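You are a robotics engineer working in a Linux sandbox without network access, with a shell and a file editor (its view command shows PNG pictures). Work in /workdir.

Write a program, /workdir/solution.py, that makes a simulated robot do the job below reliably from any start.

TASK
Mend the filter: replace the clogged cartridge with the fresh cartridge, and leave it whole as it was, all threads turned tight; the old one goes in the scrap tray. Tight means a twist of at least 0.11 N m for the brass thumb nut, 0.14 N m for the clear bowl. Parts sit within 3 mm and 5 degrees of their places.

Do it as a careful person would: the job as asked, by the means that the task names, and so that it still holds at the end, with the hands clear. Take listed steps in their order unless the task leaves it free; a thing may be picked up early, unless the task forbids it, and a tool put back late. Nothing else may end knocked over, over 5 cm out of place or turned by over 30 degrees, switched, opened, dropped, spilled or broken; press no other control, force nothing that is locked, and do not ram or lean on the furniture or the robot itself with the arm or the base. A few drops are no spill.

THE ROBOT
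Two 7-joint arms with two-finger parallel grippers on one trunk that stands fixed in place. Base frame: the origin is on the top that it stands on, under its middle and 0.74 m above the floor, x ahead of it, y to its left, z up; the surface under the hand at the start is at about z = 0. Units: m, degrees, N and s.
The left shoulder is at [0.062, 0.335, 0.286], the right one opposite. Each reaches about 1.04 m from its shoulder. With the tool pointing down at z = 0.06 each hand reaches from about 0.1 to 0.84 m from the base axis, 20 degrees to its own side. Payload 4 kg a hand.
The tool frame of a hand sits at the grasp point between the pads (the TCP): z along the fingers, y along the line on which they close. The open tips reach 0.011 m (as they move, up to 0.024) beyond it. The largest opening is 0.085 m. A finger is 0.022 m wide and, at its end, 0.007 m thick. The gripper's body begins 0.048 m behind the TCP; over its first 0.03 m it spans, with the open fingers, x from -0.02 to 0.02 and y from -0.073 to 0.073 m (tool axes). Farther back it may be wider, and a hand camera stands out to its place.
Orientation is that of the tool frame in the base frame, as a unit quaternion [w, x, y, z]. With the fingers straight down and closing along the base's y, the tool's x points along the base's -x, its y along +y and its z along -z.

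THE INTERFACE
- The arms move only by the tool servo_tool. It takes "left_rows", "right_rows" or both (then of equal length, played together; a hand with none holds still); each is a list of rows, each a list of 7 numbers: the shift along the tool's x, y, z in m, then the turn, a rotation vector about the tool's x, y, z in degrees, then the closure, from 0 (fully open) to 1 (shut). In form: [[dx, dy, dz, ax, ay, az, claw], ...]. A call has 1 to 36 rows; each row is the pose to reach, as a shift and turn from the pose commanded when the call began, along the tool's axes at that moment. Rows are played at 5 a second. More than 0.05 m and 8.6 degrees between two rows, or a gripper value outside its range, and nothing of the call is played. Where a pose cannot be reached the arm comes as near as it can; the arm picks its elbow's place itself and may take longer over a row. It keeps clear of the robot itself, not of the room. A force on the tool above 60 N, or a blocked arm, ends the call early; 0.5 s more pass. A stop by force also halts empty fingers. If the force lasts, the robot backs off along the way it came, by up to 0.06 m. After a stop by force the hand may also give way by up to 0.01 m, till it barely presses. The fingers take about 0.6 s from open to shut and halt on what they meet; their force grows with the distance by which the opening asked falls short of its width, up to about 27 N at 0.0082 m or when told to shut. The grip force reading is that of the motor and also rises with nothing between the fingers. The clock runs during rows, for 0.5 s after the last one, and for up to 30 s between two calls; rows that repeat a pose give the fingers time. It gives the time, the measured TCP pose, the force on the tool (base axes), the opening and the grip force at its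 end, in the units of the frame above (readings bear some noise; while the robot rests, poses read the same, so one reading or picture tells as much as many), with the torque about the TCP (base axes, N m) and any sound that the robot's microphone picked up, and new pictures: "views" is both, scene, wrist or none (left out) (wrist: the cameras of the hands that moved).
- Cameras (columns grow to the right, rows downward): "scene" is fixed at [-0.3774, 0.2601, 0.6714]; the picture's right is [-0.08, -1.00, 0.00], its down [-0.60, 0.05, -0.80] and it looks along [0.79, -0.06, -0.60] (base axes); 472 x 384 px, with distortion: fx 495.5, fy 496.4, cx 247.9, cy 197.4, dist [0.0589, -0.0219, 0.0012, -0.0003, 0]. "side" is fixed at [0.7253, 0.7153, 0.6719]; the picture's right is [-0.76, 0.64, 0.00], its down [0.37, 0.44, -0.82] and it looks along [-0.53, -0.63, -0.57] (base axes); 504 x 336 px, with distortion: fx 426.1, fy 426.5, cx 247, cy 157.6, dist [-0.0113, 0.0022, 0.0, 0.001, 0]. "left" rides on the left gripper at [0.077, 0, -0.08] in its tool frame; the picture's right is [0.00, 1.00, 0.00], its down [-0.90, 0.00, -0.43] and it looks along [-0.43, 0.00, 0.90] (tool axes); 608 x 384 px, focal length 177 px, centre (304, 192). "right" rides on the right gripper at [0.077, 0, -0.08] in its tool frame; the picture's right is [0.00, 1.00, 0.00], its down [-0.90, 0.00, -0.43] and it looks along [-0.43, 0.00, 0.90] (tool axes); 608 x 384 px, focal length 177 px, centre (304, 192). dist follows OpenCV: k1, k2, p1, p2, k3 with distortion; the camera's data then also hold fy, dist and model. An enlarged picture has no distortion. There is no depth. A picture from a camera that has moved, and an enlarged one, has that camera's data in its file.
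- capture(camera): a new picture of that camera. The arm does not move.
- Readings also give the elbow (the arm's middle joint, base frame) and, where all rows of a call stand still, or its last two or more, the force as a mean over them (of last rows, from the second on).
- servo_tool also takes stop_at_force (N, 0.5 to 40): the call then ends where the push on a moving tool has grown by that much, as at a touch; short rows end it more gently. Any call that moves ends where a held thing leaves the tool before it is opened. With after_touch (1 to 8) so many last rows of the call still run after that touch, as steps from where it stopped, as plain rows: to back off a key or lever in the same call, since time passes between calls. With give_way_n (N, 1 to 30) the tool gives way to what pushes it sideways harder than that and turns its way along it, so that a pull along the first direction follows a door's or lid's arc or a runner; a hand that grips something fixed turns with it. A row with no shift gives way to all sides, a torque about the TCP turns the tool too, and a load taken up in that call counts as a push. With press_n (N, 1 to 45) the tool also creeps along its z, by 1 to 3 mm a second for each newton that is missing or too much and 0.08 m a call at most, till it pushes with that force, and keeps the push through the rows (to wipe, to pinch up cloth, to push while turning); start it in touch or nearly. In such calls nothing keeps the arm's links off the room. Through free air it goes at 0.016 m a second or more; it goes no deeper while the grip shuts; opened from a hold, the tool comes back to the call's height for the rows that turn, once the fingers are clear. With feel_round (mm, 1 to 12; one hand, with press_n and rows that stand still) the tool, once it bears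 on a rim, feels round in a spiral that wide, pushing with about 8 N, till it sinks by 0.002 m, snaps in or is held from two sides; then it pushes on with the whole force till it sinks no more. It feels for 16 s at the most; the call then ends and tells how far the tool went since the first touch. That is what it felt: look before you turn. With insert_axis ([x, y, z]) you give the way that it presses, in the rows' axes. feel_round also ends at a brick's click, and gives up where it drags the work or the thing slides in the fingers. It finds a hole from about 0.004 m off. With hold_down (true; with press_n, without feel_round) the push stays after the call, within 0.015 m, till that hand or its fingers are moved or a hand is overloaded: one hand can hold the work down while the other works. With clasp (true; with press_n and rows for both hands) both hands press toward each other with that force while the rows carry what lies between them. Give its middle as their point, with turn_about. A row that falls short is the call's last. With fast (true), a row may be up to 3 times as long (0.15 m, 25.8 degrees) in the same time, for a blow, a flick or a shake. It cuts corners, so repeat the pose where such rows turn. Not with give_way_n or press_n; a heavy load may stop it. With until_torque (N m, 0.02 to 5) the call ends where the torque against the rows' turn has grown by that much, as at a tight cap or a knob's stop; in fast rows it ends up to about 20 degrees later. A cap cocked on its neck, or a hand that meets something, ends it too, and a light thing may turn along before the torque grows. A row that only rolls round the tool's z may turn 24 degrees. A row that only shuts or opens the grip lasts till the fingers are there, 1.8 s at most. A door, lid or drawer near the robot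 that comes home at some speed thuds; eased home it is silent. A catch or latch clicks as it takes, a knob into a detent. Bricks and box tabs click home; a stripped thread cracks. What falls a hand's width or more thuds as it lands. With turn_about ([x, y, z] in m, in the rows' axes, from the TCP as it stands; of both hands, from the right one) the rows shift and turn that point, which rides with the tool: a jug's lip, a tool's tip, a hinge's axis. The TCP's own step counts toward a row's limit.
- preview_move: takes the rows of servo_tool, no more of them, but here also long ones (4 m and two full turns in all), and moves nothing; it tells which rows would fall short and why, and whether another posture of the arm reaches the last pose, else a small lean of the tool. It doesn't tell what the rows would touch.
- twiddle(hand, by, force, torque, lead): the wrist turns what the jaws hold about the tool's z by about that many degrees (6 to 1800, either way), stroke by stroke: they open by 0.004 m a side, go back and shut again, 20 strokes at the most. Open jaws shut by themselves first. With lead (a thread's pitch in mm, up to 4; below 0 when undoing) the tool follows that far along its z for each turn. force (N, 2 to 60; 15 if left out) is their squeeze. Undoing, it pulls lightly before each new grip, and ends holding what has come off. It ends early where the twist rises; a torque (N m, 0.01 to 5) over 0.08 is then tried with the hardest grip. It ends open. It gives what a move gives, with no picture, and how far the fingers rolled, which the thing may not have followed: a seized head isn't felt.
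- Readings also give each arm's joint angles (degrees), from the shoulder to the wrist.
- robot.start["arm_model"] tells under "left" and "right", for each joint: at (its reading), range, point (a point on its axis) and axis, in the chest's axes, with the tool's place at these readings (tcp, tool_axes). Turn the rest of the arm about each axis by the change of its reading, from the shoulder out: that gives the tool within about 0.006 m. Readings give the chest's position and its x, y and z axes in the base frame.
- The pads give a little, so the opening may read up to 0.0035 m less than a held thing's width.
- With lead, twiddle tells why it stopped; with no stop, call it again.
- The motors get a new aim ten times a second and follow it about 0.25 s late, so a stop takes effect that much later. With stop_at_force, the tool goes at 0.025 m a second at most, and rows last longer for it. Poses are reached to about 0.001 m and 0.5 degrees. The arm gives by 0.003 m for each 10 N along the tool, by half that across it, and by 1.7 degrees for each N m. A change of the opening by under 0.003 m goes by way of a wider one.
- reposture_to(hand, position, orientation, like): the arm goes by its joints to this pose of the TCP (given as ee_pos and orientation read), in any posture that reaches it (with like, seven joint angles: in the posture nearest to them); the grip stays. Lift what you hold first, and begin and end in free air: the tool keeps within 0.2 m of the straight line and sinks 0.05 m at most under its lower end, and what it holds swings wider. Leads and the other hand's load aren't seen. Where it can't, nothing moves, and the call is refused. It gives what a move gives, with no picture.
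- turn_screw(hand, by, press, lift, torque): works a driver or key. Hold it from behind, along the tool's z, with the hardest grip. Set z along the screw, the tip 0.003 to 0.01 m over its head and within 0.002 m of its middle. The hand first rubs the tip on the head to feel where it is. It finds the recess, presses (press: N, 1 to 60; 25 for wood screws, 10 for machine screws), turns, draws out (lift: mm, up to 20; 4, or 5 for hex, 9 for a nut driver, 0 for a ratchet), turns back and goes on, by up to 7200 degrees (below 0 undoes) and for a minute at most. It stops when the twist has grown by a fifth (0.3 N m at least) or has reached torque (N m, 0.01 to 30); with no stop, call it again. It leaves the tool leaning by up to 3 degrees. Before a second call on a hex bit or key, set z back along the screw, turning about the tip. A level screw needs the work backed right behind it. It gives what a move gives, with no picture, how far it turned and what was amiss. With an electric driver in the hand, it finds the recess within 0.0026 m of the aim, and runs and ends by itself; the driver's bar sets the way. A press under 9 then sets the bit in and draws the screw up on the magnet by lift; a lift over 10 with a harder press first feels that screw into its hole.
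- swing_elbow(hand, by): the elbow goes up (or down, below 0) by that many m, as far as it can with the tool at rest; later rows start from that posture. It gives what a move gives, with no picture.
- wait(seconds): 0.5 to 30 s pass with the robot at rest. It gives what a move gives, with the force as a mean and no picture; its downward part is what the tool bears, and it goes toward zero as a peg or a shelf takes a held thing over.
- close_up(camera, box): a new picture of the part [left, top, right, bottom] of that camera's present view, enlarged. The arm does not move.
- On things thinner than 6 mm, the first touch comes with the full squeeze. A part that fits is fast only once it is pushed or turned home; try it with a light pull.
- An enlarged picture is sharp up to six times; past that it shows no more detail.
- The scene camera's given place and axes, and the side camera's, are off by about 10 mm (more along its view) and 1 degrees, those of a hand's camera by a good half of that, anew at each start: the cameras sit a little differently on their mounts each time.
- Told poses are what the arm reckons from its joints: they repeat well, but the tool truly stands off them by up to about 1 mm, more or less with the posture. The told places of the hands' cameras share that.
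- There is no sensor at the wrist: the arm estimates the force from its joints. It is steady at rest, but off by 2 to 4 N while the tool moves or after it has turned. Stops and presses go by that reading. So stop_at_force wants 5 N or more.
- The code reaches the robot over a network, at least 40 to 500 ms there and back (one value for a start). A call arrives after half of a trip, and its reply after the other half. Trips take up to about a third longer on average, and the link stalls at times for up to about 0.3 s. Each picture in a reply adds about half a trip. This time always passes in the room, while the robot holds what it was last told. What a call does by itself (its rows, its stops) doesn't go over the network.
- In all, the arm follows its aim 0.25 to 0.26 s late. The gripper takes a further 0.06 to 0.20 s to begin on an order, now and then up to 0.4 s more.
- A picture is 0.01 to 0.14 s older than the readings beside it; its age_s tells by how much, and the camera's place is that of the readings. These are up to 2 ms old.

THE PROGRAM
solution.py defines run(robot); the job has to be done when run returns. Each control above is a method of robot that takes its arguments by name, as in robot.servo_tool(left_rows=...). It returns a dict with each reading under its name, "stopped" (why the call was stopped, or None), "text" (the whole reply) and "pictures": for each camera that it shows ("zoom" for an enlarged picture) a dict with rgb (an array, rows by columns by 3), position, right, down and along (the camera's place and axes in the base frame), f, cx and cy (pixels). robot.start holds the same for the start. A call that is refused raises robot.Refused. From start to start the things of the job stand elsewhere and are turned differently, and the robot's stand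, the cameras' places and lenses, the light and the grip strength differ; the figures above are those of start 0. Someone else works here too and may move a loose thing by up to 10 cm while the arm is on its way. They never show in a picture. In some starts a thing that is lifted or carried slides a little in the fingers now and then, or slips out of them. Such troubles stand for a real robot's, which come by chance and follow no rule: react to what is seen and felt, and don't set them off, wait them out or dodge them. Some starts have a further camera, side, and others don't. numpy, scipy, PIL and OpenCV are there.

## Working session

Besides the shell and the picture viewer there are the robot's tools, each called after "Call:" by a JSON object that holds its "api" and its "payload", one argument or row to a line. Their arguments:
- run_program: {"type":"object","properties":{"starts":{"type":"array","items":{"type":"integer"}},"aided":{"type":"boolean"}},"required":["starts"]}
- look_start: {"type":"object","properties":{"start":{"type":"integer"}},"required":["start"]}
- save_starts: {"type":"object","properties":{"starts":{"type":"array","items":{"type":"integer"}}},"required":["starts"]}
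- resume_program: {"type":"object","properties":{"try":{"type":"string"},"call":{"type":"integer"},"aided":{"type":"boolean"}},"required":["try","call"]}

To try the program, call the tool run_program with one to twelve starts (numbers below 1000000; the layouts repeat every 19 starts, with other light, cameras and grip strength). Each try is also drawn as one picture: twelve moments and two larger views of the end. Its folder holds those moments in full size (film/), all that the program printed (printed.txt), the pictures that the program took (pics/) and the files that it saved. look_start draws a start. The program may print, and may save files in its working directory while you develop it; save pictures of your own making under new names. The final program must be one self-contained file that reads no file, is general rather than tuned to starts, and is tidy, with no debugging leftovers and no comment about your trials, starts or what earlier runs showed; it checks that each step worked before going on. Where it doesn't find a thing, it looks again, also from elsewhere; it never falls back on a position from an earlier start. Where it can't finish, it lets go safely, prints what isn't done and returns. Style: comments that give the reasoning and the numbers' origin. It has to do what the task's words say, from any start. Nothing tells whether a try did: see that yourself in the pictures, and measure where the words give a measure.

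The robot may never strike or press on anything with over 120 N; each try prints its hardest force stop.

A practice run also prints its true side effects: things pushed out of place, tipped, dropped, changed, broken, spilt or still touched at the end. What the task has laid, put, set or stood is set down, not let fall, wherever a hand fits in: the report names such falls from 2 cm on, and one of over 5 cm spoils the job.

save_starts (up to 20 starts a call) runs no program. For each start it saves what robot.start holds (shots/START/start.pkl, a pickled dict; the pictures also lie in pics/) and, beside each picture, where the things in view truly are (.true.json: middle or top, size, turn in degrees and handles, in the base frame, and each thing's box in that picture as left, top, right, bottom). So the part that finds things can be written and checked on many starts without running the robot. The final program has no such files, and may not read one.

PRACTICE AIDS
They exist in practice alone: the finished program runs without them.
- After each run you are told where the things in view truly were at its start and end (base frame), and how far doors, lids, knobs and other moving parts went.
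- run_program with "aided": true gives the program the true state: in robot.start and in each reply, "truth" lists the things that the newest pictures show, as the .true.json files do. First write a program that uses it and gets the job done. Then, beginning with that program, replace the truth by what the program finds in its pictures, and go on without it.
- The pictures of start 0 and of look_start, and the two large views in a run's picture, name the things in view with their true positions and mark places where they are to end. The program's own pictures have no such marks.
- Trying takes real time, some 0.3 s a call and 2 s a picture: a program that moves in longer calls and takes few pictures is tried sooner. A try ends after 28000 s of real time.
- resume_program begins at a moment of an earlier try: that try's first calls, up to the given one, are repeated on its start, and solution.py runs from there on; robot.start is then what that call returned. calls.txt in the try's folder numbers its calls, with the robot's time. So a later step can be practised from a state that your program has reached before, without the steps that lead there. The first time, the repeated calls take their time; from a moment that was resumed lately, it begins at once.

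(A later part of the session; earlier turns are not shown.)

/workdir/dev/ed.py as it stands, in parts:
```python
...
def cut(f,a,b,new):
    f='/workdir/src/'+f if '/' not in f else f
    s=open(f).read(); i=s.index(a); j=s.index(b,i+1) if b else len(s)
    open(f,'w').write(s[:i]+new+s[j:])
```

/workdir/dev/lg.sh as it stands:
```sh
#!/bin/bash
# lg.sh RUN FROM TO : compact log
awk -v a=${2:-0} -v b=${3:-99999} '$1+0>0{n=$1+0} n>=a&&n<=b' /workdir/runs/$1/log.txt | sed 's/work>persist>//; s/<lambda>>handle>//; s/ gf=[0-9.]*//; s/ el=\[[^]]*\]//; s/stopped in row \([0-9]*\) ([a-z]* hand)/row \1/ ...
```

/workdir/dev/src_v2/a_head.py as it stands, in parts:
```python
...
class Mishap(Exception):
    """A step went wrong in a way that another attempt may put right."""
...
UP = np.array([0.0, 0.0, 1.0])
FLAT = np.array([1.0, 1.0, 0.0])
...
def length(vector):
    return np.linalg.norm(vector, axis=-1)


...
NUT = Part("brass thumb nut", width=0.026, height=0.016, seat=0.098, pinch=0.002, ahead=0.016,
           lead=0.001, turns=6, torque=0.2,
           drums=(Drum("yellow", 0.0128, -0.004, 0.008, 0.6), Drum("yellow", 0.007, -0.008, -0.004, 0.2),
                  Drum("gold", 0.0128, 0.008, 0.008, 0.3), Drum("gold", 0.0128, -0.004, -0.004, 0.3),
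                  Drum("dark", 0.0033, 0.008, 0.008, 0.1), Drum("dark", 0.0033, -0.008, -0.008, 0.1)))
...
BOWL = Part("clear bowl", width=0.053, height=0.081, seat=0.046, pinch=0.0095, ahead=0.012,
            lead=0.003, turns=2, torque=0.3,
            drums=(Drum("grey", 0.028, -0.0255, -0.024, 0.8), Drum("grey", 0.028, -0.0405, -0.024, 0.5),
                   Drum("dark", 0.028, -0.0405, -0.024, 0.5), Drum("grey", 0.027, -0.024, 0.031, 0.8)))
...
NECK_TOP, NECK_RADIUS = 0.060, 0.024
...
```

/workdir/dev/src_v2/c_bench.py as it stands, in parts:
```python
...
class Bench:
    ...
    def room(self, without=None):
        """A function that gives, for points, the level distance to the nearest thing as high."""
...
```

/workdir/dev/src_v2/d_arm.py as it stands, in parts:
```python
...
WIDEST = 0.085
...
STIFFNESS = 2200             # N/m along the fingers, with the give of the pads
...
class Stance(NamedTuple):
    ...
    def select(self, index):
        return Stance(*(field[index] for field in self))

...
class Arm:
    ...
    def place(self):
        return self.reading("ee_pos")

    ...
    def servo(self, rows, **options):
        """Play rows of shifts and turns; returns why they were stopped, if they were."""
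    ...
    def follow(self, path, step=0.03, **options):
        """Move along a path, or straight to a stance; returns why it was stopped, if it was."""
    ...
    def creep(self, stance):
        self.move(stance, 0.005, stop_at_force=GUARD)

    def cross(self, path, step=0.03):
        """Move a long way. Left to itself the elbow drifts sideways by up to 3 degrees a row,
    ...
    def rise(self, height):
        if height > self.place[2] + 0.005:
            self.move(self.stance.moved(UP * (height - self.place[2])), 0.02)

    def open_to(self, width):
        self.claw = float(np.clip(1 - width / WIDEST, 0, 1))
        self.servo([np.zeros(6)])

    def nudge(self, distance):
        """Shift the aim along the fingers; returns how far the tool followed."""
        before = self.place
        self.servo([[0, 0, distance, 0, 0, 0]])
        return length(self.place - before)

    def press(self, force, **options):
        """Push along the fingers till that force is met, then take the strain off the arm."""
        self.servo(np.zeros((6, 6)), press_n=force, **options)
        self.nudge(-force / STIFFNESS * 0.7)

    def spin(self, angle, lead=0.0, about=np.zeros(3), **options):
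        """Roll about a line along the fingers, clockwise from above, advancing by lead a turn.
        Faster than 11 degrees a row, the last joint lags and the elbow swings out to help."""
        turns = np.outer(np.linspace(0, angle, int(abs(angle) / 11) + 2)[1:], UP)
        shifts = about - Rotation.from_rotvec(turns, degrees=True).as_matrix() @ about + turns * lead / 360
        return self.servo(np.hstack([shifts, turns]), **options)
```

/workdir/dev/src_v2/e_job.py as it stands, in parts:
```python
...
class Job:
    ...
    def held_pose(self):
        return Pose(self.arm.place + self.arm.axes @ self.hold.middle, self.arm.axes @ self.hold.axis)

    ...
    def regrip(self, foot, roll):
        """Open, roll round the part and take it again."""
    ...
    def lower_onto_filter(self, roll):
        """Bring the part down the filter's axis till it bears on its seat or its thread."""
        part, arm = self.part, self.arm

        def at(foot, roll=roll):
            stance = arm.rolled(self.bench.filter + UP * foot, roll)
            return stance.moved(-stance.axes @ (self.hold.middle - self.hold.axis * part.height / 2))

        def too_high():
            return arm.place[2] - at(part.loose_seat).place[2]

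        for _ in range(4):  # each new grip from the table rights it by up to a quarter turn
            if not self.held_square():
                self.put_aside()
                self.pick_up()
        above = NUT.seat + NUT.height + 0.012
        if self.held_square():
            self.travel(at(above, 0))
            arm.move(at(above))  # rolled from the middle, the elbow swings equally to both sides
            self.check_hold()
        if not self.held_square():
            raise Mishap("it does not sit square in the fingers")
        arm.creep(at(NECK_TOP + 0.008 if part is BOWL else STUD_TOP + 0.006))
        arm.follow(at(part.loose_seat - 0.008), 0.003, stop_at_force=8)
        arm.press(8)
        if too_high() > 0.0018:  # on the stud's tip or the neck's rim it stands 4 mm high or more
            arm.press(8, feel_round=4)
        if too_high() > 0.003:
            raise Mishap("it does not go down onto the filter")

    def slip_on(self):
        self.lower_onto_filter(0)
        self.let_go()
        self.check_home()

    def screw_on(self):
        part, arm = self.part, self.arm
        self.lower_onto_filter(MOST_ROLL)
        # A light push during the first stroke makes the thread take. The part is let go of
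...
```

```bash
cd /workdir && dev/lg.sh 015_start12 228 310 | cut -c1-230
```

```text
228 <genexpr>>attempt>screw_on>check_home>over_filter>travel>rise>move 2 t=529.0 p=[0.2231 0.0741 0.1495] hd=71 tilt=0.1 F=[1.2 3.6 -0.4] o=0.0444 
229 <genexpr>>attempt>screw_on>check_home>over_filter>travel>cross>move 1 t=530.0 p=[0.2241 0.0747 0.1696] hd=68 tilt=0.2 F=[-0.1 4.9 0.4] o=0.0444 
230 <genexpr>>attempt>screw_on>check_home>close_up close_up 
 FIT check_home nut 0.82 at [0.2235 0.0737 0.105 ] ax [0. 0. 1.] moved [-0.1 -0.3 -1. ] ERR [ 0.5 -0.3 -1. ] tilt 0
231 <genexpr>>attempt>pick_up>plan_grasp>choose>can_follow preview_move every row is in reach
232 <genexpr>>attempt>pick_up>travel>cross>move 4 t=533.3 p=[0.1057 0.1393 0.1421] hd=80 tilt=0.4 F=[-0.8 2.2 -0.4] o=0.0444 
233 <genexpr>>attempt>pick_up>open_to 1 t=535.4 p=[0.1047 0.139 0.141] hd=80 tilt=0.4 F=[-0.7 2.2 -0.8] o=0.0715 
234 <genexpr>>attempt>pick_up>confirm>close_up close_up 
 FIT confirm clear bowl 0.64 at [0.1051 0.1391 0.0405] ax [0. 0. 1.] moved [0.2 0.1 0. ] ERR [ 1.1 0.1 -0.5] tilt 0
235 <genexpr>>attempt>pick_up>creep>move 6 {'stop_at_force': 10} t=537.8 p=[0.1053 0.1391 0.1112] hd=80 tilt=0.2 F=[1.2 1.1 0.3] o=0.0715 
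236 <genexpr>>attempt>pick_up>confirm>close_up close_up 
 FIT confirm clear bowl 0.65 at [0.1046 0.1393 0.0405] ax [0. 0. 1.] moved [-0.5 0.1 0. ] ERR [ 0.6 0.3 -0.5] tilt 0
237 <genexpr>>attempt>pick_up 10 {'stop_at_force': 10} t=540.9 p=[0.1039 0.1397 0.0621] hd=80 tilt=0.3 F=[-0.3 0.6 0.6] o=0.0715 
238 <genexpr>>attempt>pick_up>grip>open_to 1 t=542.6 p=[0.1044 0.1399 0.0627] hd=80 tilt=0.2 F=[-0.3 0.3 0.5] o=0.0532 
239 <genexpr>>attempt>screw_on>lower_onto_filter>travel>rise>move 4 t=544.2 p=[0.1042 0.1397 0.1273] hd=80 tilt=0.2 F=[0.4 -0.2 -0.6] o=0.0524 
240 <genexpr>>attempt>screw_on>lower_onto_filter>travel>cross>move 5 t=545.9 p=[0.1722 0.1091 0.1527] hd=74 tilt=0.1 F=[-0.6 0.4 -0.5] o=0.0524 
241 <genexpr>>attempt>screw_on>lower_onto_filter>travel>cross>move 5 t=547.7 p=[0.2229 0.0755 0.1985] hd=68 tilt=0.1 F=[-0.4 0.6 -0.6] o=0.0524 
242 <genexpr>>attempt>screw_on>lower_onto_filter>travel>move 1 t=548.6 p=[0.2241 0.0744 0.189] hd=68 tilt=0.1 F=[0.6 0.2 0.7] o=0.0524 
243 <genexpr>>attempt>screw_on>lower_onto_filter>move 17 t=552.8 p=[0.2234 0.074 0.1885] hd=-157 tilt=0.2 F=[0.5 -3.2 -0.4] o=0.0524 
244 <genexpr>>attempt>screw_on>lower_onto_filter>creep>move 12 {'stop_at_force': 10} t=556.4 p=[0.2225 0.074 0.13] hd=-157 tilt=0.4 F=[-2.2 0.1 0.9] o=0.0524 row 12: TOUCH
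## screw the clear bowl tight: the hand was stopped on its way (row 12: the force on the tool changed by as much as was asked; the commanded pose now lies on the row's line as far along as the tool got)
245 <genexpr>>attempt>get_rid>comes_off>nudge 1 t=557.5 p=[0.2222 0.0731 0.1349] hd=-157 tilt=0.3 F=[-1.8 -0.7 -0.7] o=0.0524 
246 <genexpr>>attempt>get_rid>put_aside>plan_spot>choose>can_follow preview_move every row is in reach
247 <genexpr>>attempt>get_rid>put_aside>travel>rise>move 3 t=559.7 p=[0.2233 0.0733 0.1909] hd=-157 tilt=0.2 F=[-3.1 -1.4 0.0] o=0.0524 
248 <genexpr>>attempt>get_rid>put_aside>travel>cross>move 5 t=561.5 p=[0.1933 0.1011 0.1902] hd=164 tilt=0.3 F=[-0.7 -0.5 -1.4] o=0.0519 
249 <genexpr>>attempt>get_rid>put_aside>travel>cross>move 5 t=563.3 p=[0.176 0.1152 0.1338] hd=143 tilt=0.5 F=[-1.6 0.6 -0.5] o=0.0519 
250 <genexpr>>attempt>get_rid>put_aside>travel>cross>move 4 t=564.9 p=[0.1493 0.1361 0.1304] hd=111 tilt=0.5 F=[-1.5 1.8 -1.0] o=0.0519 
251 <genexpr>>attempt>get_rid>put_aside>travel>cross>move 4 t=566.5 p=[0.1206 0.1558 0.1281] hd=80 tilt=0.2 F=[-0.2 3.8 -1.6] o=0.0519 
252 <genexpr>>attempt>get_rid>put_aside>travel>move 1 t=567.4 p=[0.1197 0.1554 0.1227] hd=80 tilt=0.3 F=[0.4 3.2 -1.7] o=0.0519 
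253 <genexpr>>attempt>get_rid>put_aside>touch_down 10 {'stop_at_force': 10} t=570.4 p=[0.12 0.156 0.0803] hd=80 tilt=0.3 F=[-0.4 -1.4 1.4] o=0.0519 row 10: TOUCH
## screw the clear bowl tight: it did not come to rest on the table
254 <genexpr>>attempt>get_rid>comes_off>nudge 1 t=571.4 p=[0.1198 0.1557 0.0854] hd=80 tilt=0.3 F=[-1.1 -0.3 -0.3] o=0.0519 
255 <genexpr>>attempt>get_rid>put_aside>plan_spot>choose>can_follow preview_move every row is in reach
256 <genexpr>>attempt>get_rid>put_aside>travel>rise>move 4 t=573.6 p=[0.1196 0.1555 0.1459] hd=80 tilt=0.5 F=[-0.4 -1.0 0.1] o=0.0519 
257 <genexpr>>attempt>get_rid>put_aside>travel>cross>move 5 t=575.3 p=[0.1356 0.0646 0.1508] hd=80 tilt=0.2 F=[-1.8 -0.6 1.8] o=0.0519 
258 <genexpr>>attempt>get_rid>put_aside>travel>cross>move 4 t=576.8 p=[0.1387 -0.0109 0.1519] hd=80 tilt=0.5 F=[-0.9 0.6 1.5] o=0.0519 
259 <genexpr>>attempt>get_rid>put_aside>travel>cross>move 4 t=578.4 p=[0.1356 -0.0847 0.1499] hd=80 tilt=0.4 F=[-0.5 0.1 1.0] o=0.0519 
260 <genexpr>>attempt>get_rid>put_aside>travel>move 1 t=579.3 p=[0.134 -0.0842 0.1401] hd=80 tilt=0.1 F=[-0.9 -0.2 1.4] o=0.0519 
261 <genexpr>>attempt>get_rid>put_aside>touch_down 10 {'stop_at_force': 10} t=582.0 p=[0.1357 -0.0842 0.092] hd=80 tilt=0.2 F=[-0.2 0.2 -0.9] o=0.0519 
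262 <genexpr>>attempt>get_rid>put_aside>touch_down 36 {'stop_at_force': 6} t=584.5 p=[0.1355 -0.0843 0.0805] hd=80 tilt=0.3 F=[-0.2 0.5 0.7] o=0.0519 row 9: TOUCH
263 <genexpr>>attempt>get_rid>put_aside>let_go>release>open_to 1 t=585.7 p=[0.1356 -0.0843 0.0804] hd=80 tilt=0.3 F=[-0.2 0.7 -0.2] o=0.0713 
264 <genexpr>>attempt>get_rid>put_aside>let_go>move 5 t=587.4 p=[0.1354 -0.0842 0.1475] hd=80 tilt=0.0 F=[0.6 -0.7 -1.8] o=0.0713 
265 <genexpr>>attempt>get_rid>put_aside>confirm>close_up close_up 
 FIT confirm clear bowl 0.64 at [ 0.1338 -0.0903 0.0405] ax [0. 0. 1.] moved [-1.5 -5. 0. ] ERR [ 0.8 -0.3 -0.5] tilt 0
266 <genexpr>>attempt>pick_up>plan_grasp>choose>can_follow preview_move every row is in reach
267 <genexpr>>attempt>pick_up>travel>cross>move 2 t=589.5 p=[0.1366 -0.0829 0.1416] hd=70 tilt=4.9 F=[0.9 -0.2 -1.7] o=0.0713 
268 <genexpr>>attempt>pick_up>open_to 1 t=590.5 p=[0.1367 -0.0828 0.1416] hd=70 tilt=4.8 F=[1.1 0.0 -1.6] o=0.0713 
269 <genexpr>>attempt>pick_up>confirm>close_up close_up 
 FIT confirm clear bowl 0.66 at [ 0.1341 -0.0904 0.0405] ax [0. 0. 1.] moved [ 0.3 -0.2 0. ] ERR [ 1.1 -0.4 -0.5] tilt 0
270 <genexpr>>attempt>pick_up>creep>move 7 {'stop_at_force': 10} t=593.1 p=[0.1361 -0.0852 0.1099] hd=70 tilt=5.1 F=[-1.1 2.1 1.4] o=0.0713 
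271 <genexpr>>attempt>pick_up>confirm>close_up close_up 
 FIT confirm clear bowl 0.65 at [ 0.1337 -0.0905 0.0405] ax [0. 0. 1.] moved [-0.4 -0.1 0. ] ERR [ 0.7 -0.5 -0.5] tilt 0
272 <genexpr>>attempt>pick_up 10 {'stop_at_force': 10} t=596.3 p=[0.1335 -0.0904 0.0627] hd=70 tilt=5.1 F=[1.0 -2.7 -1.4] o=0.0713 
273 <genexpr>>attempt>pick_up>grip>open_to 1 t=598.0 p=[0.1336 -0.0903 0.0629] hd=70 tilt=5.1 F=[0.8 -2.4 -1.5] o=0.0536 
274 <genexpr>>attempt>screw_on>lower_onto_filter>put_aside>plan_spot>choose>can_follow preview_move every row is in reach
275 <genexpr>>attempt>screw_on>lower_onto_filter>put_aside>travel>rise>move 4 t=600.3 p=[0.1335 -0.0896 0.1276] hd=70 tilt=5.2 F=[0.3 -2.8 -1.1] o=0.0536 
276 <genexpr>>attempt>screw_on>lower_onto_filter>put_aside>travel>cross>move 2 t=601.5 p=[0.135 -0.0845 0.1333] hd=80 tilt=4.9 F=[0.9 -4.2 -0.7] o=0.0536 
277 <genexpr>>attempt>screw_on>lower_onto_filter>put_aside>travel>move 1 t=602.4 p=[0.1354 -0.0855 0.1224] hd=80 tilt=5.0 F=[0.4 -3.1 -0.7] o=0.0536 
278 <genexpr>>attempt>screw_on>lower_onto_filter>put_aside>touch_down 10 {'stop_at_force': 10} t=605.2 p=[0.1349 -0.0852 0.0749] hd=80 tilt=5.1 F=[-0.7 0.5 -1.5] o=0.0536 
279 <genexpr>>attempt>screw_on>lower_onto_filter>put_aside>touch_down 36 {'stop_at_force': 6} t=607.5 p=[0.1351 -0.085 0.0633] hd=80 tilt=5.0 F=[-0.5 0.7 0.3] o=0.0536 row 8: TOUCH
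280 <genexpr>>attempt>screw_on>lower_onto_filter>put_aside>let_go>release>open_to 1 t=608.6 p=[0.1351 -0.0851 0.0632] hd=80 tilt=5.0 F=[-0.5 0.5 0.2] o=0.0715 
281 <genexpr>>attempt>screw_on>lower_onto_filter>put_aside>let_go>move 5 t=610.4 p=[0.1361 -0.0788 0.1304] hd=80 tilt=4.9 F=[0.9 0.3 0.2] o=0.0715 
282 <genexpr>>attempt>screw_on>lower_onto_filter>put_aside>confirm>close_up close_up 
 FIT confirm clear bowl 0.65 at [ 0.1358 -0.0852 0.0405] ax [0. 0. 1.] moved [ 0.7 -0.1 0. ] ERR [ 0.8 -0.2 -0.5] tilt 0
283 <genexpr>>attempt>screw_on>lower_onto_filter>pick_up>plan_grasp>choose>can_follow preview_move every row is in reach
284 <genexpr>>attempt>screw_on>lower_onto_filter>pick_up>travel>cross>move 2 t=612.6 p=[0.1355 -0.0853 0.1413] hd=70 tilt=0.3 F=[2.5 0.7 0.8] o=0.0715 
285 <genexpr>>attempt>screw_on>lower_onto_filter>pick_up>open_to 1 t=613.5 p=[0.1355 -0.0852 0.1413] hd=70 tilt=0.4 F=[2.3 1.1 0.9] o=0.0715 
286 <genexpr>>attempt>screw_on>lower_onto_filter>pick_up>confirm>close_up close_up 
 FIT confirm clear bowl 0.64 at [ 0.1356 -0.0852 0.0405] ax [0. 0. 1.] moved [-0.2 0. 0. ] ERR [ 0.6 -0.2 -0.5] tilt 0
287 <genexpr>>attempt>screw_on>lower_onto_filter>pick_up>creep>move 7 {'stop_at_force': 10} t=616.2 p=[0.1357 -0.0855 0.1117] hd=70 tilt=0.2 F=[-1.1 0.3 0.4] o=0.0715 
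288 <genexpr>>attempt>screw_on>lower_onto_filter>pick_up>confirm>close_up close_up 
 FIT confirm clear bowl 0.65 at [ 0.1357 -0.0852 0.0405] ax [0. 0. 1.] moved [0.1 0. 0. ] ERR [ 0.7 -0.2 -0.5] tilt 0
289 <genexpr>>attempt>screw_on>lower_onto_filter>pick_up 10 {'stop_at_force': 10} t=619.4 p=[0.1359 -0.0851 0.0613] hd=70 tilt=0.3 F=[-0.2 -0.3 -0.3] o=0.0715 
290 <genexpr>>attempt>screw_on>lower_onto_filter>pick_up>grip>open_to 1 t=621.3 p=[0.1357 -0.0852 0.0617] hd=70 tilt=0.3 F=[0.0 -0.2 -0.8] o=0.0532 
291 <genexpr>>attempt>screw_on>lower_onto_filter>travel>rise>move 4 t=622.9 p=[0.1355 -0.0849 0.1272] hd=70 tilt=0.3 F=[-0.1 -0.5 -2.3] o=0.0532 
292 <genexpr>>attempt>screw_on>lower_onto_filter>travel>cross>move 4 t=624.4 p=[0.168 -0.0216 0.1341] hd=69 tilt=0.3 F=[1.4 -0.6 -2.9] o=0.0532 
293 <genexpr>>attempt>screw_on>lower_onto_filter>travel>cross>move 4 t=626.0 p=[0.1894 0.0211 0.173] hd=69 tilt=0.5 F=[-0.5 -1.3 -2.7] o=0.0532 
294 <genexpr>>attempt>screw_on>lower_onto_filter>travel>cross>move 4 t=627.5 p=[0.224 0.0741 0.1962] hd=68 tilt=0.3 F=[0.1 -0.6 -1.3] o=0.0532 
295 <genexpr>>attempt>screw_on>lower_onto_filter>travel>move 1 t=628.4 p=[0.2236 0.0744 0.1887] hd=68 tilt=0.2 F=[0.7 -0.1 -1.9] o=0.0532 
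296 <genexpr>>attempt>screw_on>lower_onto_filter>move 17 t=632.6 p=[0.2227 0.0732 0.1869] hd=-157 tilt=0.2 F=[-1.0 -5.8 0.0] o=0.0532 
297 <genexpr>>attempt>screw_on>lower_onto_filter>creep>move 12 {'stop_at_force': 10} t=635.7 p=[0.2236 0.0745 0.1299] hd=-157 tilt=0.1 F=[-0.4 2.2 -2.1] o=0.0532 
298 <genexpr>>attempt>screw_on>lower_onto_filter 9 {'stop_at_force': 8} t=638.2 p=[0.2228 0.0745 0.1139] hd=-157 tilt=0.2 F=[0.7 -1.9 0.4] o=0.0532 row 9: TOUCH
299 <genexpr>>attempt>screw_on>lower_onto_filter>press 6 {'press_n': 8} t=640.2 p=[0.2228 0.0746 0.1139] hd=-157 tilt=0.2 F=[-0.2 -4.2 8.9] o=0.0532 
300 <genexpr>>attempt>screw_on>lower_onto_filter>press>nudge 1 t=641.1 p=[0.2228 0.0745 0.1139] hd=-157 tilt=0.2 F=[0.2 -2.3 2.4] o=0.0532 
301 <genexpr>>attempt>screw_on>spin 25 {'press_n': 5} t=648.9 p=[0.2232 0.0743 0.1118] hd=-67 tilt=0.3 F=[-1.6 1.4 6.1] o=0.0532 
302 <genexpr>>attempt>screw_on>nudge 1 t=649.8 p=[0.2232 0.0742 0.1118] hd=-67 tilt=0.3 F=[0.5 4.8 1.0] o=0.0532 
303 <genexpr>>attempt>screw_on>comes_off>nudge 1 t=650.7 p=[0.2232 0.0742 0.1118] hd=-67 tilt=0.3 F=[0.3 7.7 -10.0] o=0.0532 
304 <genexpr>>attempt>screw_on>comes_off>nudge 1 t=651.7 p=[0.2232 0.0742 0.1118] hd=-67 tilt=0.3 F=[-1.1 5.0 1.2] o=0.0532 
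305 <genexpr>>attempt>screw_on>regrip>release>open_to 1 t=653.0 p=[0.2237 0.074 0.1115] hd=-67 tilt=0.3 F=[1.7 2.4 0.5] o=0.0713 
306 <genexpr>>attempt>screw_on>regrip>spin 25 t=658.7 p=[0.2243 0.0737 0.1116] hd=-157 tilt=0.2 F=[-0.2 -2.4 1.5] o=0.0713 
307 <genexpr>>attempt>screw_on>regrip>grip>open_to 1 t=660.6 p=[0.2236 0.0746 0.1126] hd=-157 tilt=0.4 F=[-0.7 0.7 3.6] o=0.0532 
308 <genexpr>>attempt>screw_on>spin 25 {'until_torque': 0.5} t=667.9 p=[0.2231 0.0747 0.1101] hd=-67 tilt=0.1 F=[-0.2 6.4 0.6] o=0.0532 
309 <genexpr>>attempt>screw_on>regrip>release>open_to 1 t=669.2 p=[0.2233 0.0738 0.1094] hd=-67 tilt=0.1 F=[0.9 4.6 -2.1] o=0.0713 
310 <genexpr>>attempt>screw_on>regrip>spin 25 t=675.0 p=[0.2239 0.0738 0.1094] hd=-157 tilt=0.2 F=[0.0 -0.1 -1.1] o=0.0713 
```

```bash
cd /workdir && dev/lg.sh 015_start5 228 298 | cut -c1-330
```

```text
228 <genexpr>>attempt>screw_on>check_home>close_up close_up 
 FIT check_home nut 0.78 at [0.3057 0.1096 0.105 ] ax [0. 0. 1.] moved [-0.1 -0.9 -1. ] ERR [ 0.7 -0.4 -1. ] tilt 0
229 <genexpr>>attempt>pick_up>plan_grasp>choose>can_follow preview_move every row is in reach
230 <genexpr>>attempt>pick_up>travel>cross>move 5 t=599.1 p=[0.1658 0.1417 0.1409] hd=80 tilt=0.5 F=[-1.6 5.2 -0.1] o=0.044 
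231 <genexpr>>attempt>pick_up>open_to 1 t=600.7 p=[0.1656 0.1417 0.1408] hd=80 tilt=0.4 F=[-1.8 5.5 -0.2] o=0.071 
232 <genexpr>>attempt>pick_up>confirm>close_up close_up 
 FIT confirm clear bowl 0.63 at [0.1659 0.1418 0.0405] ax [0. 0. 1.] moved [0.3 0.2 0. ] ERR [ 0.9 0.8 -0.5] tilt 0
233 <genexpr>>attempt>pick_up>creep>move 6 {'stop_at_force': 10} t=604.0 p=[0.1655 0.142 0.1115] hd=80 tilt=0.2 F=[1.3 -0.5 0.1] o=0.071 
234 <genexpr>>attempt>pick_up>confirm>close_up close_up 
 FIT confirm clear bowl 0.64 at [0.1657 0.1415 0.0405] ax [0. 0. 1.] moved [-0.2 -0.3 0. ] ERR [ 0.7 0.5 -0.5] tilt 0
235 <genexpr>>attempt>pick_up 10 {'stop_at_force': 10} t=608.0 p=[0.1665 0.1408 0.062] hd=80 tilt=0.2 F=[0.1 -1.1 0.0] o=0.071 
236 <genexpr>>attempt>pick_up>grip>open_to 1 t=610.1 p=[0.1666 0.1409 0.0623] hd=80 tilt=0.2 F=[-0.1 -1.4 -0.1] o=0.0514 
237 <genexpr>>attempt>screw_on>lower_onto_filter>travel>rise>move 4 t=612.1 p=[0.1663 0.1411 0.1272] hd=80 tilt=0.2 F=[-0.7 -0.4 -2.9] o=0.0514 
238 <genexpr>>attempt>screw_on>lower_onto_filter>travel>cross>move 5 t=614.1 p=[0.2452 0.1294 0.1478] hd=69 tilt=0.4 F=[0.3 0.4 -1.9] o=0.0514 
239 <genexpr>>attempt>screw_on>lower_onto_filter>travel>cross>move 5 t=616.1 p=[0.3057 0.1101 0.1979] hd=61 tilt=0.5 F=[-1.1 -0.7 -1.2] o=0.0514 
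240 <genexpr>>attempt>screw_on>lower_onto_filter>travel>move 1 t=617.4 p=[0.3052 0.1102 0.1884] hd=61 tilt=0.2 F=[-0.1 0.2 -1.2] o=0.0514 
241 <genexpr>>attempt>screw_on>lower_onto_filter>move 17 t=622.0 p=[0.3067 0.1108 0.1876] hd=-164 tilt=0.5 F=[-0.5 -3.9 -1.5] o=0.0514 
242 <genexpr>>attempt>screw_on>lower_onto_filter>creep>move 12 {'stop_at_force': 10} t=625.4 p=[0.3055 0.1103 0.1311] hd=-164 tilt=0.3 F=[1.6 0.4 0.5] o=0.0514 
243 <genexpr>>attempt>screw_on>lower_onto_filter 9 {'stop_at_force': 8} t=627.5 p=[0.3055 0.1101 0.1228] hd=-164 tilt=0.1 F=[-0.7 -1.1 -0.3] o=0.0514 row 5: TOUCH
244 <genexpr>>attempt>screw_on>lower_onto_filter>press 6 {'press_n': 8} t=629.8 p=[0.3055 0.1104 0.1204] hd=-164 tilt=0.3 F=[-2.7 -2.1 6.8] o=0.0514 
245 <genexpr>>attempt>screw_on>lower_onto_filter>press>nudge 1 t=631.0 p=[0.3055 0.1103 0.1205] hd=-164 tilt=0.3 F=[-1.9 -1.0 3.1] o=0.0514 
246 <genexpr>>attempt>screw_on>lower_onto_filter>press 6 {'press_n': 8 'feel_round': 4} t=638.6 p=[0.3052 0.1074 0.1214] hd=-164 tilt=2.0 F=[-1.2 0.4 0.4] o=0.0514 the right tool went since the first touch: [-0.0003 -0.003 0.0008] | row 6: it sank and bears ag
247 <genexpr>>attempt>screw_on>lower_onto_filter>press>nudge 1 t=639.9 p=[0.3051 0.1067 0.1235] hd=-164 tilt=2.0 F=[-1.6 -0.4 -1.2] o=0.0514 
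## screw the clear bowl tight: it does not go down onto the filter
248 <genexpr>>attempt>get_rid>comes_off>nudge 1 t=641.1 p=[0.305 0.1064 0.1286] hd=-163 tilt=2.1 F=[-0.9 -0.9 -0.7] o=0.0514 
249 <genexpr>>attempt>get_rid>put_aside>plan_spot>choose>can_follow preview_move every row is in reach
250 <genexpr>>attempt>get_rid>put_aside>travel>rise>move 4 t=644.3 p=[0.3053 0.1072 0.1891] hd=-163 tilt=0.8 F=[-0.5 0.7 -0.9] o=0.0514 
251 <genexpr>>attempt>get_rid>put_aside>travel>cross>move 6 t=646.5 p=[0.2491 0.1156 0.1887] hd=151 tilt=0.7 F=[0.8 0.1 -2.4] o=0.0514 
252 <genexpr>>attempt>get_rid>put_aside>travel>cross>move 6 t=648.8 p=[0.21 0.1217 0.1299] hd=119 tilt=0.4 F=[0.1 2.7 -0.8] o=0.0514 
253 <genexpr>>attempt>get_rid>put_aside>travel>cross>move 5 t=650.8 p=[0.1645 0.1245 0.1271] hd=80 tilt=0.2 F=[-0.4 3.3 -1.1] o=0.0514 
254 <genexpr>>attempt>get_rid>put_aside>travel>move 1 t=652.0 p=[0.1651 0.1241 0.1217] hd=80 tilt=0.1 F=[-1.1 3.2 -1.3] o=0.0514 
255 <genexpr>>attempt>get_rid>put_aside>touch_down 10 {'stop_at_force': 10} t=655.1 p=[0.1653 0.1252 0.0744] hd=80 tilt=0.1 F=[1.7 -1.5 0.2] o=0.0514 
256 <genexpr>>attempt>get_rid>put_aside>touch_down 36 {'stop_at_force': 6} t=656.8 p=[0.1651 0.1254 0.0734] hd=80 tilt=0.1 F=[0.1 -0.4 0.7] o=0.0514 row 3: TOUCH
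## screw the clear bowl tight: it did not come to rest on the table
257 <genexpr>>attempt>get_rid>comes_off>nudge 1 t=658.0 p=[0.1651 0.1253 0.0784] hd=80 tilt=0.2 F=[-0.1 -0.5 0.3] o=0.0514 
258 <genexpr>>attempt>get_rid>put_aside>plan_spot>choose>can_follow preview_move every row is in reach
259 <genexpr>>attempt>get_rid>put_aside>travel>rise>move 4 t=661.1 p=[0.1649 0.1247 0.1387] hd=80 tilt=0.1 F=[-2.0 0.9 -1.7] o=0.0514 
260 <genexpr>>attempt>get_rid>put_aside>travel>cross>move 5 t=663.1 p=[0.2212 0.0663 0.172] hd=73 tilt=0.5 F=[-0.9 -0.2 -1.1] o=0.0514 
261 <genexpr>>attempt>get_rid>put_aside>travel>cross>move 5 t=665.1 p=[0.2674 -0.0076 0.1683] hd=65 tilt=0.2 F=[-1.5 0.9 -1.4] o=0.0514 
262 <genexpr>>attempt>get_rid>put_aside>travel>cross>move 4 t=666.9 p=[0.2842 -0.0549 0.1435] hd=60 tilt=0.1 F=[-1.3 1.6 -0.8] o=0.0514 
263 <genexpr>>attempt>get_rid>put_aside>travel>move 1 t=668.1 p=[0.2852 -0.0553 0.1341] hd=60 tilt=0.0 F=[-1.6 1.0 0.4] o=0.0514 
264 <genexpr>>attempt>get_rid>put_aside>touch_down 10 {'stop_at_force': 10} t=671.1 p=[0.2848 -0.0558 0.0844] hd=60 tilt=0.4 F=[0.7 0.1 -2.2] o=0.0514 
265 <genexpr>>attempt>get_rid>put_aside>touch_down 36 {'stop_at_force': 6} t=673.3 p=[0.2848 -0.0553 0.0791] hd=60 tilt=0.3 F=[-1.5 -1.1 1.5] o=0.0514 row 6: TOUCH
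266 <genexpr>>attempt>get_rid>put_aside>let_go>release>open_to 1 t=674.9 p=[0.2849 -0.0552 0.0791] hd=60 tilt=0.3 F=[-0.7 -1.1 0.9] o=0.0707 
267 <genexpr>>attempt>get_rid>put_aside>let_go>move 5 t=677.0 p=[0.2845 -0.0561 0.1466] hd=60 tilt=0.4 F=[-0.6 -0.4 0.8] o=0.0707 
268 <genexpr>>attempt>get_rid>put_aside>confirm>close_up close_up 
 FIT confirm clear bowl 0.65 at [ 0.2855 -0.054 0.0405] ax [0. 0. 1.] moved [0.4 0.8 0. ] ERR [ 0.5 -0. -0.5] tilt 0
269 <genexpr>>attempt>pick_up>plan_grasp>choose>can_follow preview_move every row is in reach
270 <genexpr>>attempt>pick_up>travel>cross>move 2 t=680.1 p=[0.2853 -0.054 0.1416] hd=50 tilt=0.2 F=[-1.6 0.0 0.9] o=0.0707 
271 <genexpr>>attempt>pick_up>open_to 1 t=681.4 p=[0.2851 -0.054 0.1419] hd=50 tilt=0.3 F=[-2.1 -0.1 0.7] o=0.0707 
272 <genexpr>>attempt>pick_up>confirm>close_up close_up 
 FIT confirm clear bowl 0.65 at [ 0.2858 -0.0536 0.0405] ax [0. 0. 1.] moved [0.3 0.4 0. ] ERR [ 0.8 0.4 -0.5] tilt 0
273 <genexpr>>attempt>pick_up>creep>move 7 {'stop_at_force': 10} t=684.7 p=[0.2862 -0.0534 0.1103] hd=50 tilt=0.3 F=[1.0 0.0 -0.2] o=0.0707 
274 <genexpr>>attempt>pick_up>confirm>close_up close_up 
 FIT confirm clear bowl 0.64 at [ 0.2856 -0.054 0.0405] ax [0. 0. 1.] moved [-0.2 -0.4 0. ] ERR [ 0.6 -0. -0.5] tilt 0
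275 <genexpr>>attempt>pick_up 10 {'stop_at_force': 10} t=688.6 p=[0.2857 -0.0537 0.0628] hd=50 tilt=0.3 F=[1.0 -1.4 -0.5] o=0.0707 
276 <genexpr>>attempt>pick_up>grip>open_to 1 t=690.8 p=[0.2858 -0.0536 0.0627] hd=50 tilt=0.2 F=[1.0 -1.7 -0.5] o=0.0533 
277 <genexpr>>attempt>screw_on>lower_onto_filter>travel>rise>move 4 t=692.8 p=[0.2855 -0.0534 0.1275] hd=50 tilt=0.3 F=[1.4 0.5 0.0] o=0.0533 
278 <genexpr>>attempt>screw_on>lower_onto_filter>travel>cross>move 6 t=695.1 p=[0.3044 0.0462 0.1478] hd=56 tilt=0.3 F=[2.5 -1.7 -1.0] o=0.0533 
279 <genexpr>>attempt>screw_on>lower_onto_filter>travel>cross>move 5 t=697.3 p=[0.3057 0.1115 0.1988] hd=61 tilt=0.3 F=[2.3 0.0 -2.2] o=0.0533 
280 <genexpr>>attempt>screw_on>lower_onto_filter>travel>move 1 t=698.6 p=[0.3066 0.1104 0.1894] hd=61 tilt=0.4 F=[2.3 -0.7 -1.5] o=0.0533 
281 <genexpr>>attempt>screw_on>lower_onto_filter>move 17 t=703.1 p=[0.3051 0.1104 0.1881] hd=-164 tilt=0.2 F=[1.2 -4.6 0.4] o=0.0533 
282 <genexpr>>attempt>screw_on>lower_onto_filter>creep>move 12 {'stop_at_force': 10} t=706.7 p=[0.3057 0.1103 0.1305] hd=-164 tilt=0.5 F=[0.7 0.9 -1.8] o=0.0533 
283 <genexpr>>attempt>screw_on>lower_onto_filter 8 {'stop_at_force': 8} t=709.0 p=[0.3045 0.1096 0.117] hd=-164 tilt=0.4 F=[-0.6 0.0 1.4] o=0.0533 row 6: TOUCH
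284 <genexpr>>attempt>screw_on>lower_onto_filter>press 6 {'press_n': 8} t=711.2 p=[0.3045 0.1096 0.117] hd=-164 tilt=0.3 F=[-2.3 -3.8 7.8] o=0.0533 
285 <genexpr>>attempt>screw_on>lower_onto_filter>press>nudge 1 t=712.4 p=[0.3045 0.1096 0.117] hd=-164 tilt=0.3 F=[-1.9 -2.8 4.1] o=0.0533 
286 <genexpr>>attempt>screw_on>lower_onto_filter>press 6 {'press_n': 8 'feel_round': 4} t=730.0 p=[0.305 0.1097 0.1159] hd=-168 tilt=1.2 F=[-2.0 -2.1 9.9] o=0.0536 the right tool went since the first touch: [0.0003 -0.0003 -0.0008]
287 <genexpr>>attempt>screw_on>lower_onto_filter>press>nudge 1 t=731.1 p=[0.305 0.1097 0.1159] hd=-168 tilt=1.2 F=[-1.4 -0.9 6.4] o=0.0536 
288 <genexpr>>attempt>screw_on>spin 25 {'press_n': 5} t=739.3 p=[0.3055 0.1087 0.1137] hd=-78 tilt=1.2 F=[1.3 1.3 3.3] o=0.0533 
289 <genexpr>>attempt>screw_on>nudge 1 t=740.5 p=[0.3055 0.1087 0.1137] hd=-78 tilt=1.2 F=[2.1 2.3 -1.3] o=0.0533 
290 <genexpr>>attempt>screw_on>comes_off>nudge 1 t=741.7 p=[0.3055 0.1087 0.1137] hd=-78 tilt=1.2 F=[4.6 5.2 -11.2] o=0.0533 
291 <genexpr>>attempt>screw_on>comes_off>nudge 1 t=742.9 p=[0.3056 0.1087 0.1137] hd=-78 tilt=1.1 F=[2.6 2.8 -1.4] o=0.0533 
292 <genexpr>>attempt>screw_on>regrip>release>open_to 1 t=744.3 p=[0.3041 0.1095 0.1147] hd=-78 tilt=1.4 F=[-0.3 3.7 0.8] o=0.071 
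293 <genexpr>>attempt>screw_on>regrip>spin 25 t=750.4 p=[0.3047 0.1095 0.1139] hd=-164 tilt=1.5 F=[-1.0 0.3 2.1] o=0.071 
294 <genexpr>>attempt>screw_on>regrip>move 1 t=751.6 p=[0.3057 0.1102 0.112] hd=-164 tilt=0.2 F=[-0.4 0.5 0.7] o=0.071 
295 <genexpr>>attempt>screw_on>regrip>grip>open_to 1 t=753.7 p=[0.3059 0.11 0.1129] hd=-164 tilt=0.2 F=[-1.2 -0.4 2.8] o=0.0529 
296 <genexpr>>attempt>screw_on>spin 25 {'until_torque': 0.5} t=759.8 p=[0.3051 0.1102 0.1107] hd=-74 tilt=0.2 F=[-0.5 0.4 5.2] o=0.0525 
297 <genexpr>>attempt>screw_on>regrip>release>open_to 1 t=761.5 p=[0.3052 0.1102 0.1097] hd=-74 tilt=0.2 F=[2.5 2.9 1.3] o=0.0718 
298 <genexpr>>attempt>screw_on>regrip>spin 25 t=767.5 p=[0.3061 0.1103 0.1096] hd=-164 tilt=0.3 F=[1.2 -1.1 2.4] o=0.0718 
```

```bash
cd /workdir && cat > /tmp/e3.py <<'EOF'
import sys; sys.path.insert(0,'dev')
from ed import *
cut('e_job.py','''        arm.creep(at(NECK_TOP + 0.008 if part is BOWL''','''    def slip_on''','''        arm.follow(at(part.loose_seat - 0.008), 0.003, stop_at_force=8)
        arm.press(8)
        # On the stud's tip the nut stands 4 mm too high or more, and the cartridge 64 mm.
        leeway = 0.0025 if part is NUT else 0.025
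        if too_high() > leeway:
            arm.press(8, feel_round=4)
        if too_high() > leeway:
            raise Mishap("it does not go down onto the filter")
        if too_high() > 0.0025:
            # It has slid in the fingers or caught on the neck. Being round the stud it cannot
            # fall, so new grips from two sides may square and centre it where it is.
            for turn in (90, 0):
                self.regrip(part.loose_seat, roll - turn)

''')
cut('d_arm.py','''    def press(self''','''    def spin''','''    def press(self, force, **options):
        """Push along the fingers till the tool sinks no more, then take the strain off the arm."""
        for _ in range(4):
            before = self.place
            self.servo(np.zeros((6, 6)), press_n=force, **options)
            if length(self.place - before) < 0.012:  # through free air these rows go 20 mm or more
                break
        self.nudge(-force / STIFFNESS * 0.7)

''')
EOF
python3 /tmp/e3.py
cat > dev/stress.py <<'EOF'

# ---- stress harness: opens the fingers on the way, to practise the recoveries ----
def _hook(spy):
    seed = int(abs(spy.start['pictures']['scene']['f']) * 1000 + np.sum(spy.start['pictures']['scene']['rgb'][::50, ::50])) + _SALT
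    rng = np.random.default_rng(seed)
    steps = list(rng.choice(6, _DROPS, replace=False, p=np.array(_ODDS) / np.sum(_ODDS)))
    print('STRESS steps', sorted(int(s) for s in steps))
    travel = Job.travel
    def dropping_travel(self, goal):
        step = 6 - len(self.to_do); arm = self.arm
        if arm.laden and step in steps and length((goal.place - arm.place) * FLAT) > 0.05:
            steps.remove(step)
            route = self.route(goal, self.bench.room()); top = route.place[0, 2]
            share = rng.uniform(-0.35, 1.0)
            if share < 0:
                arm.rise(top + share / 0.35 * (top - arm.place[2] - 0.01))
            else:
                arm.rise(top); arm.cross(route.select(slice(0, 1 + int(share * 31))), 0.02)
            print('STRESS drop', self.part.name, 'step', step, 'at', np.round(self.held_pose().middle, 3))
            arm.laden = False; arm.claw = float(1 - (self.part.width + 0.003) / WIDEST)
            way = (goal.place - arm.place) * FLAT; way = way / max(length(way), 0.06) * (share > 0) * 0.015 + UP * 0.004
            arm.servo([[*(k * way @ arm.axes), 0, 0, 0] for k in (1, 2, 3, 4)])
            arm.laden = True; arm.open_to(0)
            arm.laden = False
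            raise Mishap('stress: still between the fingers')
        travel(self, goal)
    Job.travel = dropping_travel
EOF
cat > dev/cfg.py <<'EOF'
_SALT, _DROPS, _ODDS = 0, 2, [3, 1, 2, 2, 1, 3]
EOF
sed -i 's/s\/<lambda>>handle>\/\/;/s\/<lambda>>handle>\/\/; s\/<genexpr>>attempt>\/\/; s\/head pan, tilt: \\[[^]]*\\]\/\/;/' dev/lg.sh; cat dev/lg.sh
dev/build.sh dev/spy.py dev/stress.py dev/cfg.py
```

```text
#!/bin/bash
# lg.sh RUN FROM TO : compact log
awk -v a=${2:-0} -v b=${3:-99999} '$1+0>0{n=$1+0} n>=a&&n<=b' /workdir/runs/$1/log.txt | sed 's/work>persist>//; s/<lambda>>handle>//; s/<genexpr>>attempt>//; s/head pan, tilt: \[[^]]*\]//; s/ gf=[0-9.]*//; s/ el=\[[^]]*\]//; s/stopped in row \([0-9]*\) ([a-z]* hand)/row \1/; s/brass thumb //; s/ cartridge//; s/, / /g; s/  */ /g' | ( [ -z "$Q" ] && sed 's/ q=\[[^]]*\]//' || cat ) | cut -c1-${W:-260}
1462 solution.py
```

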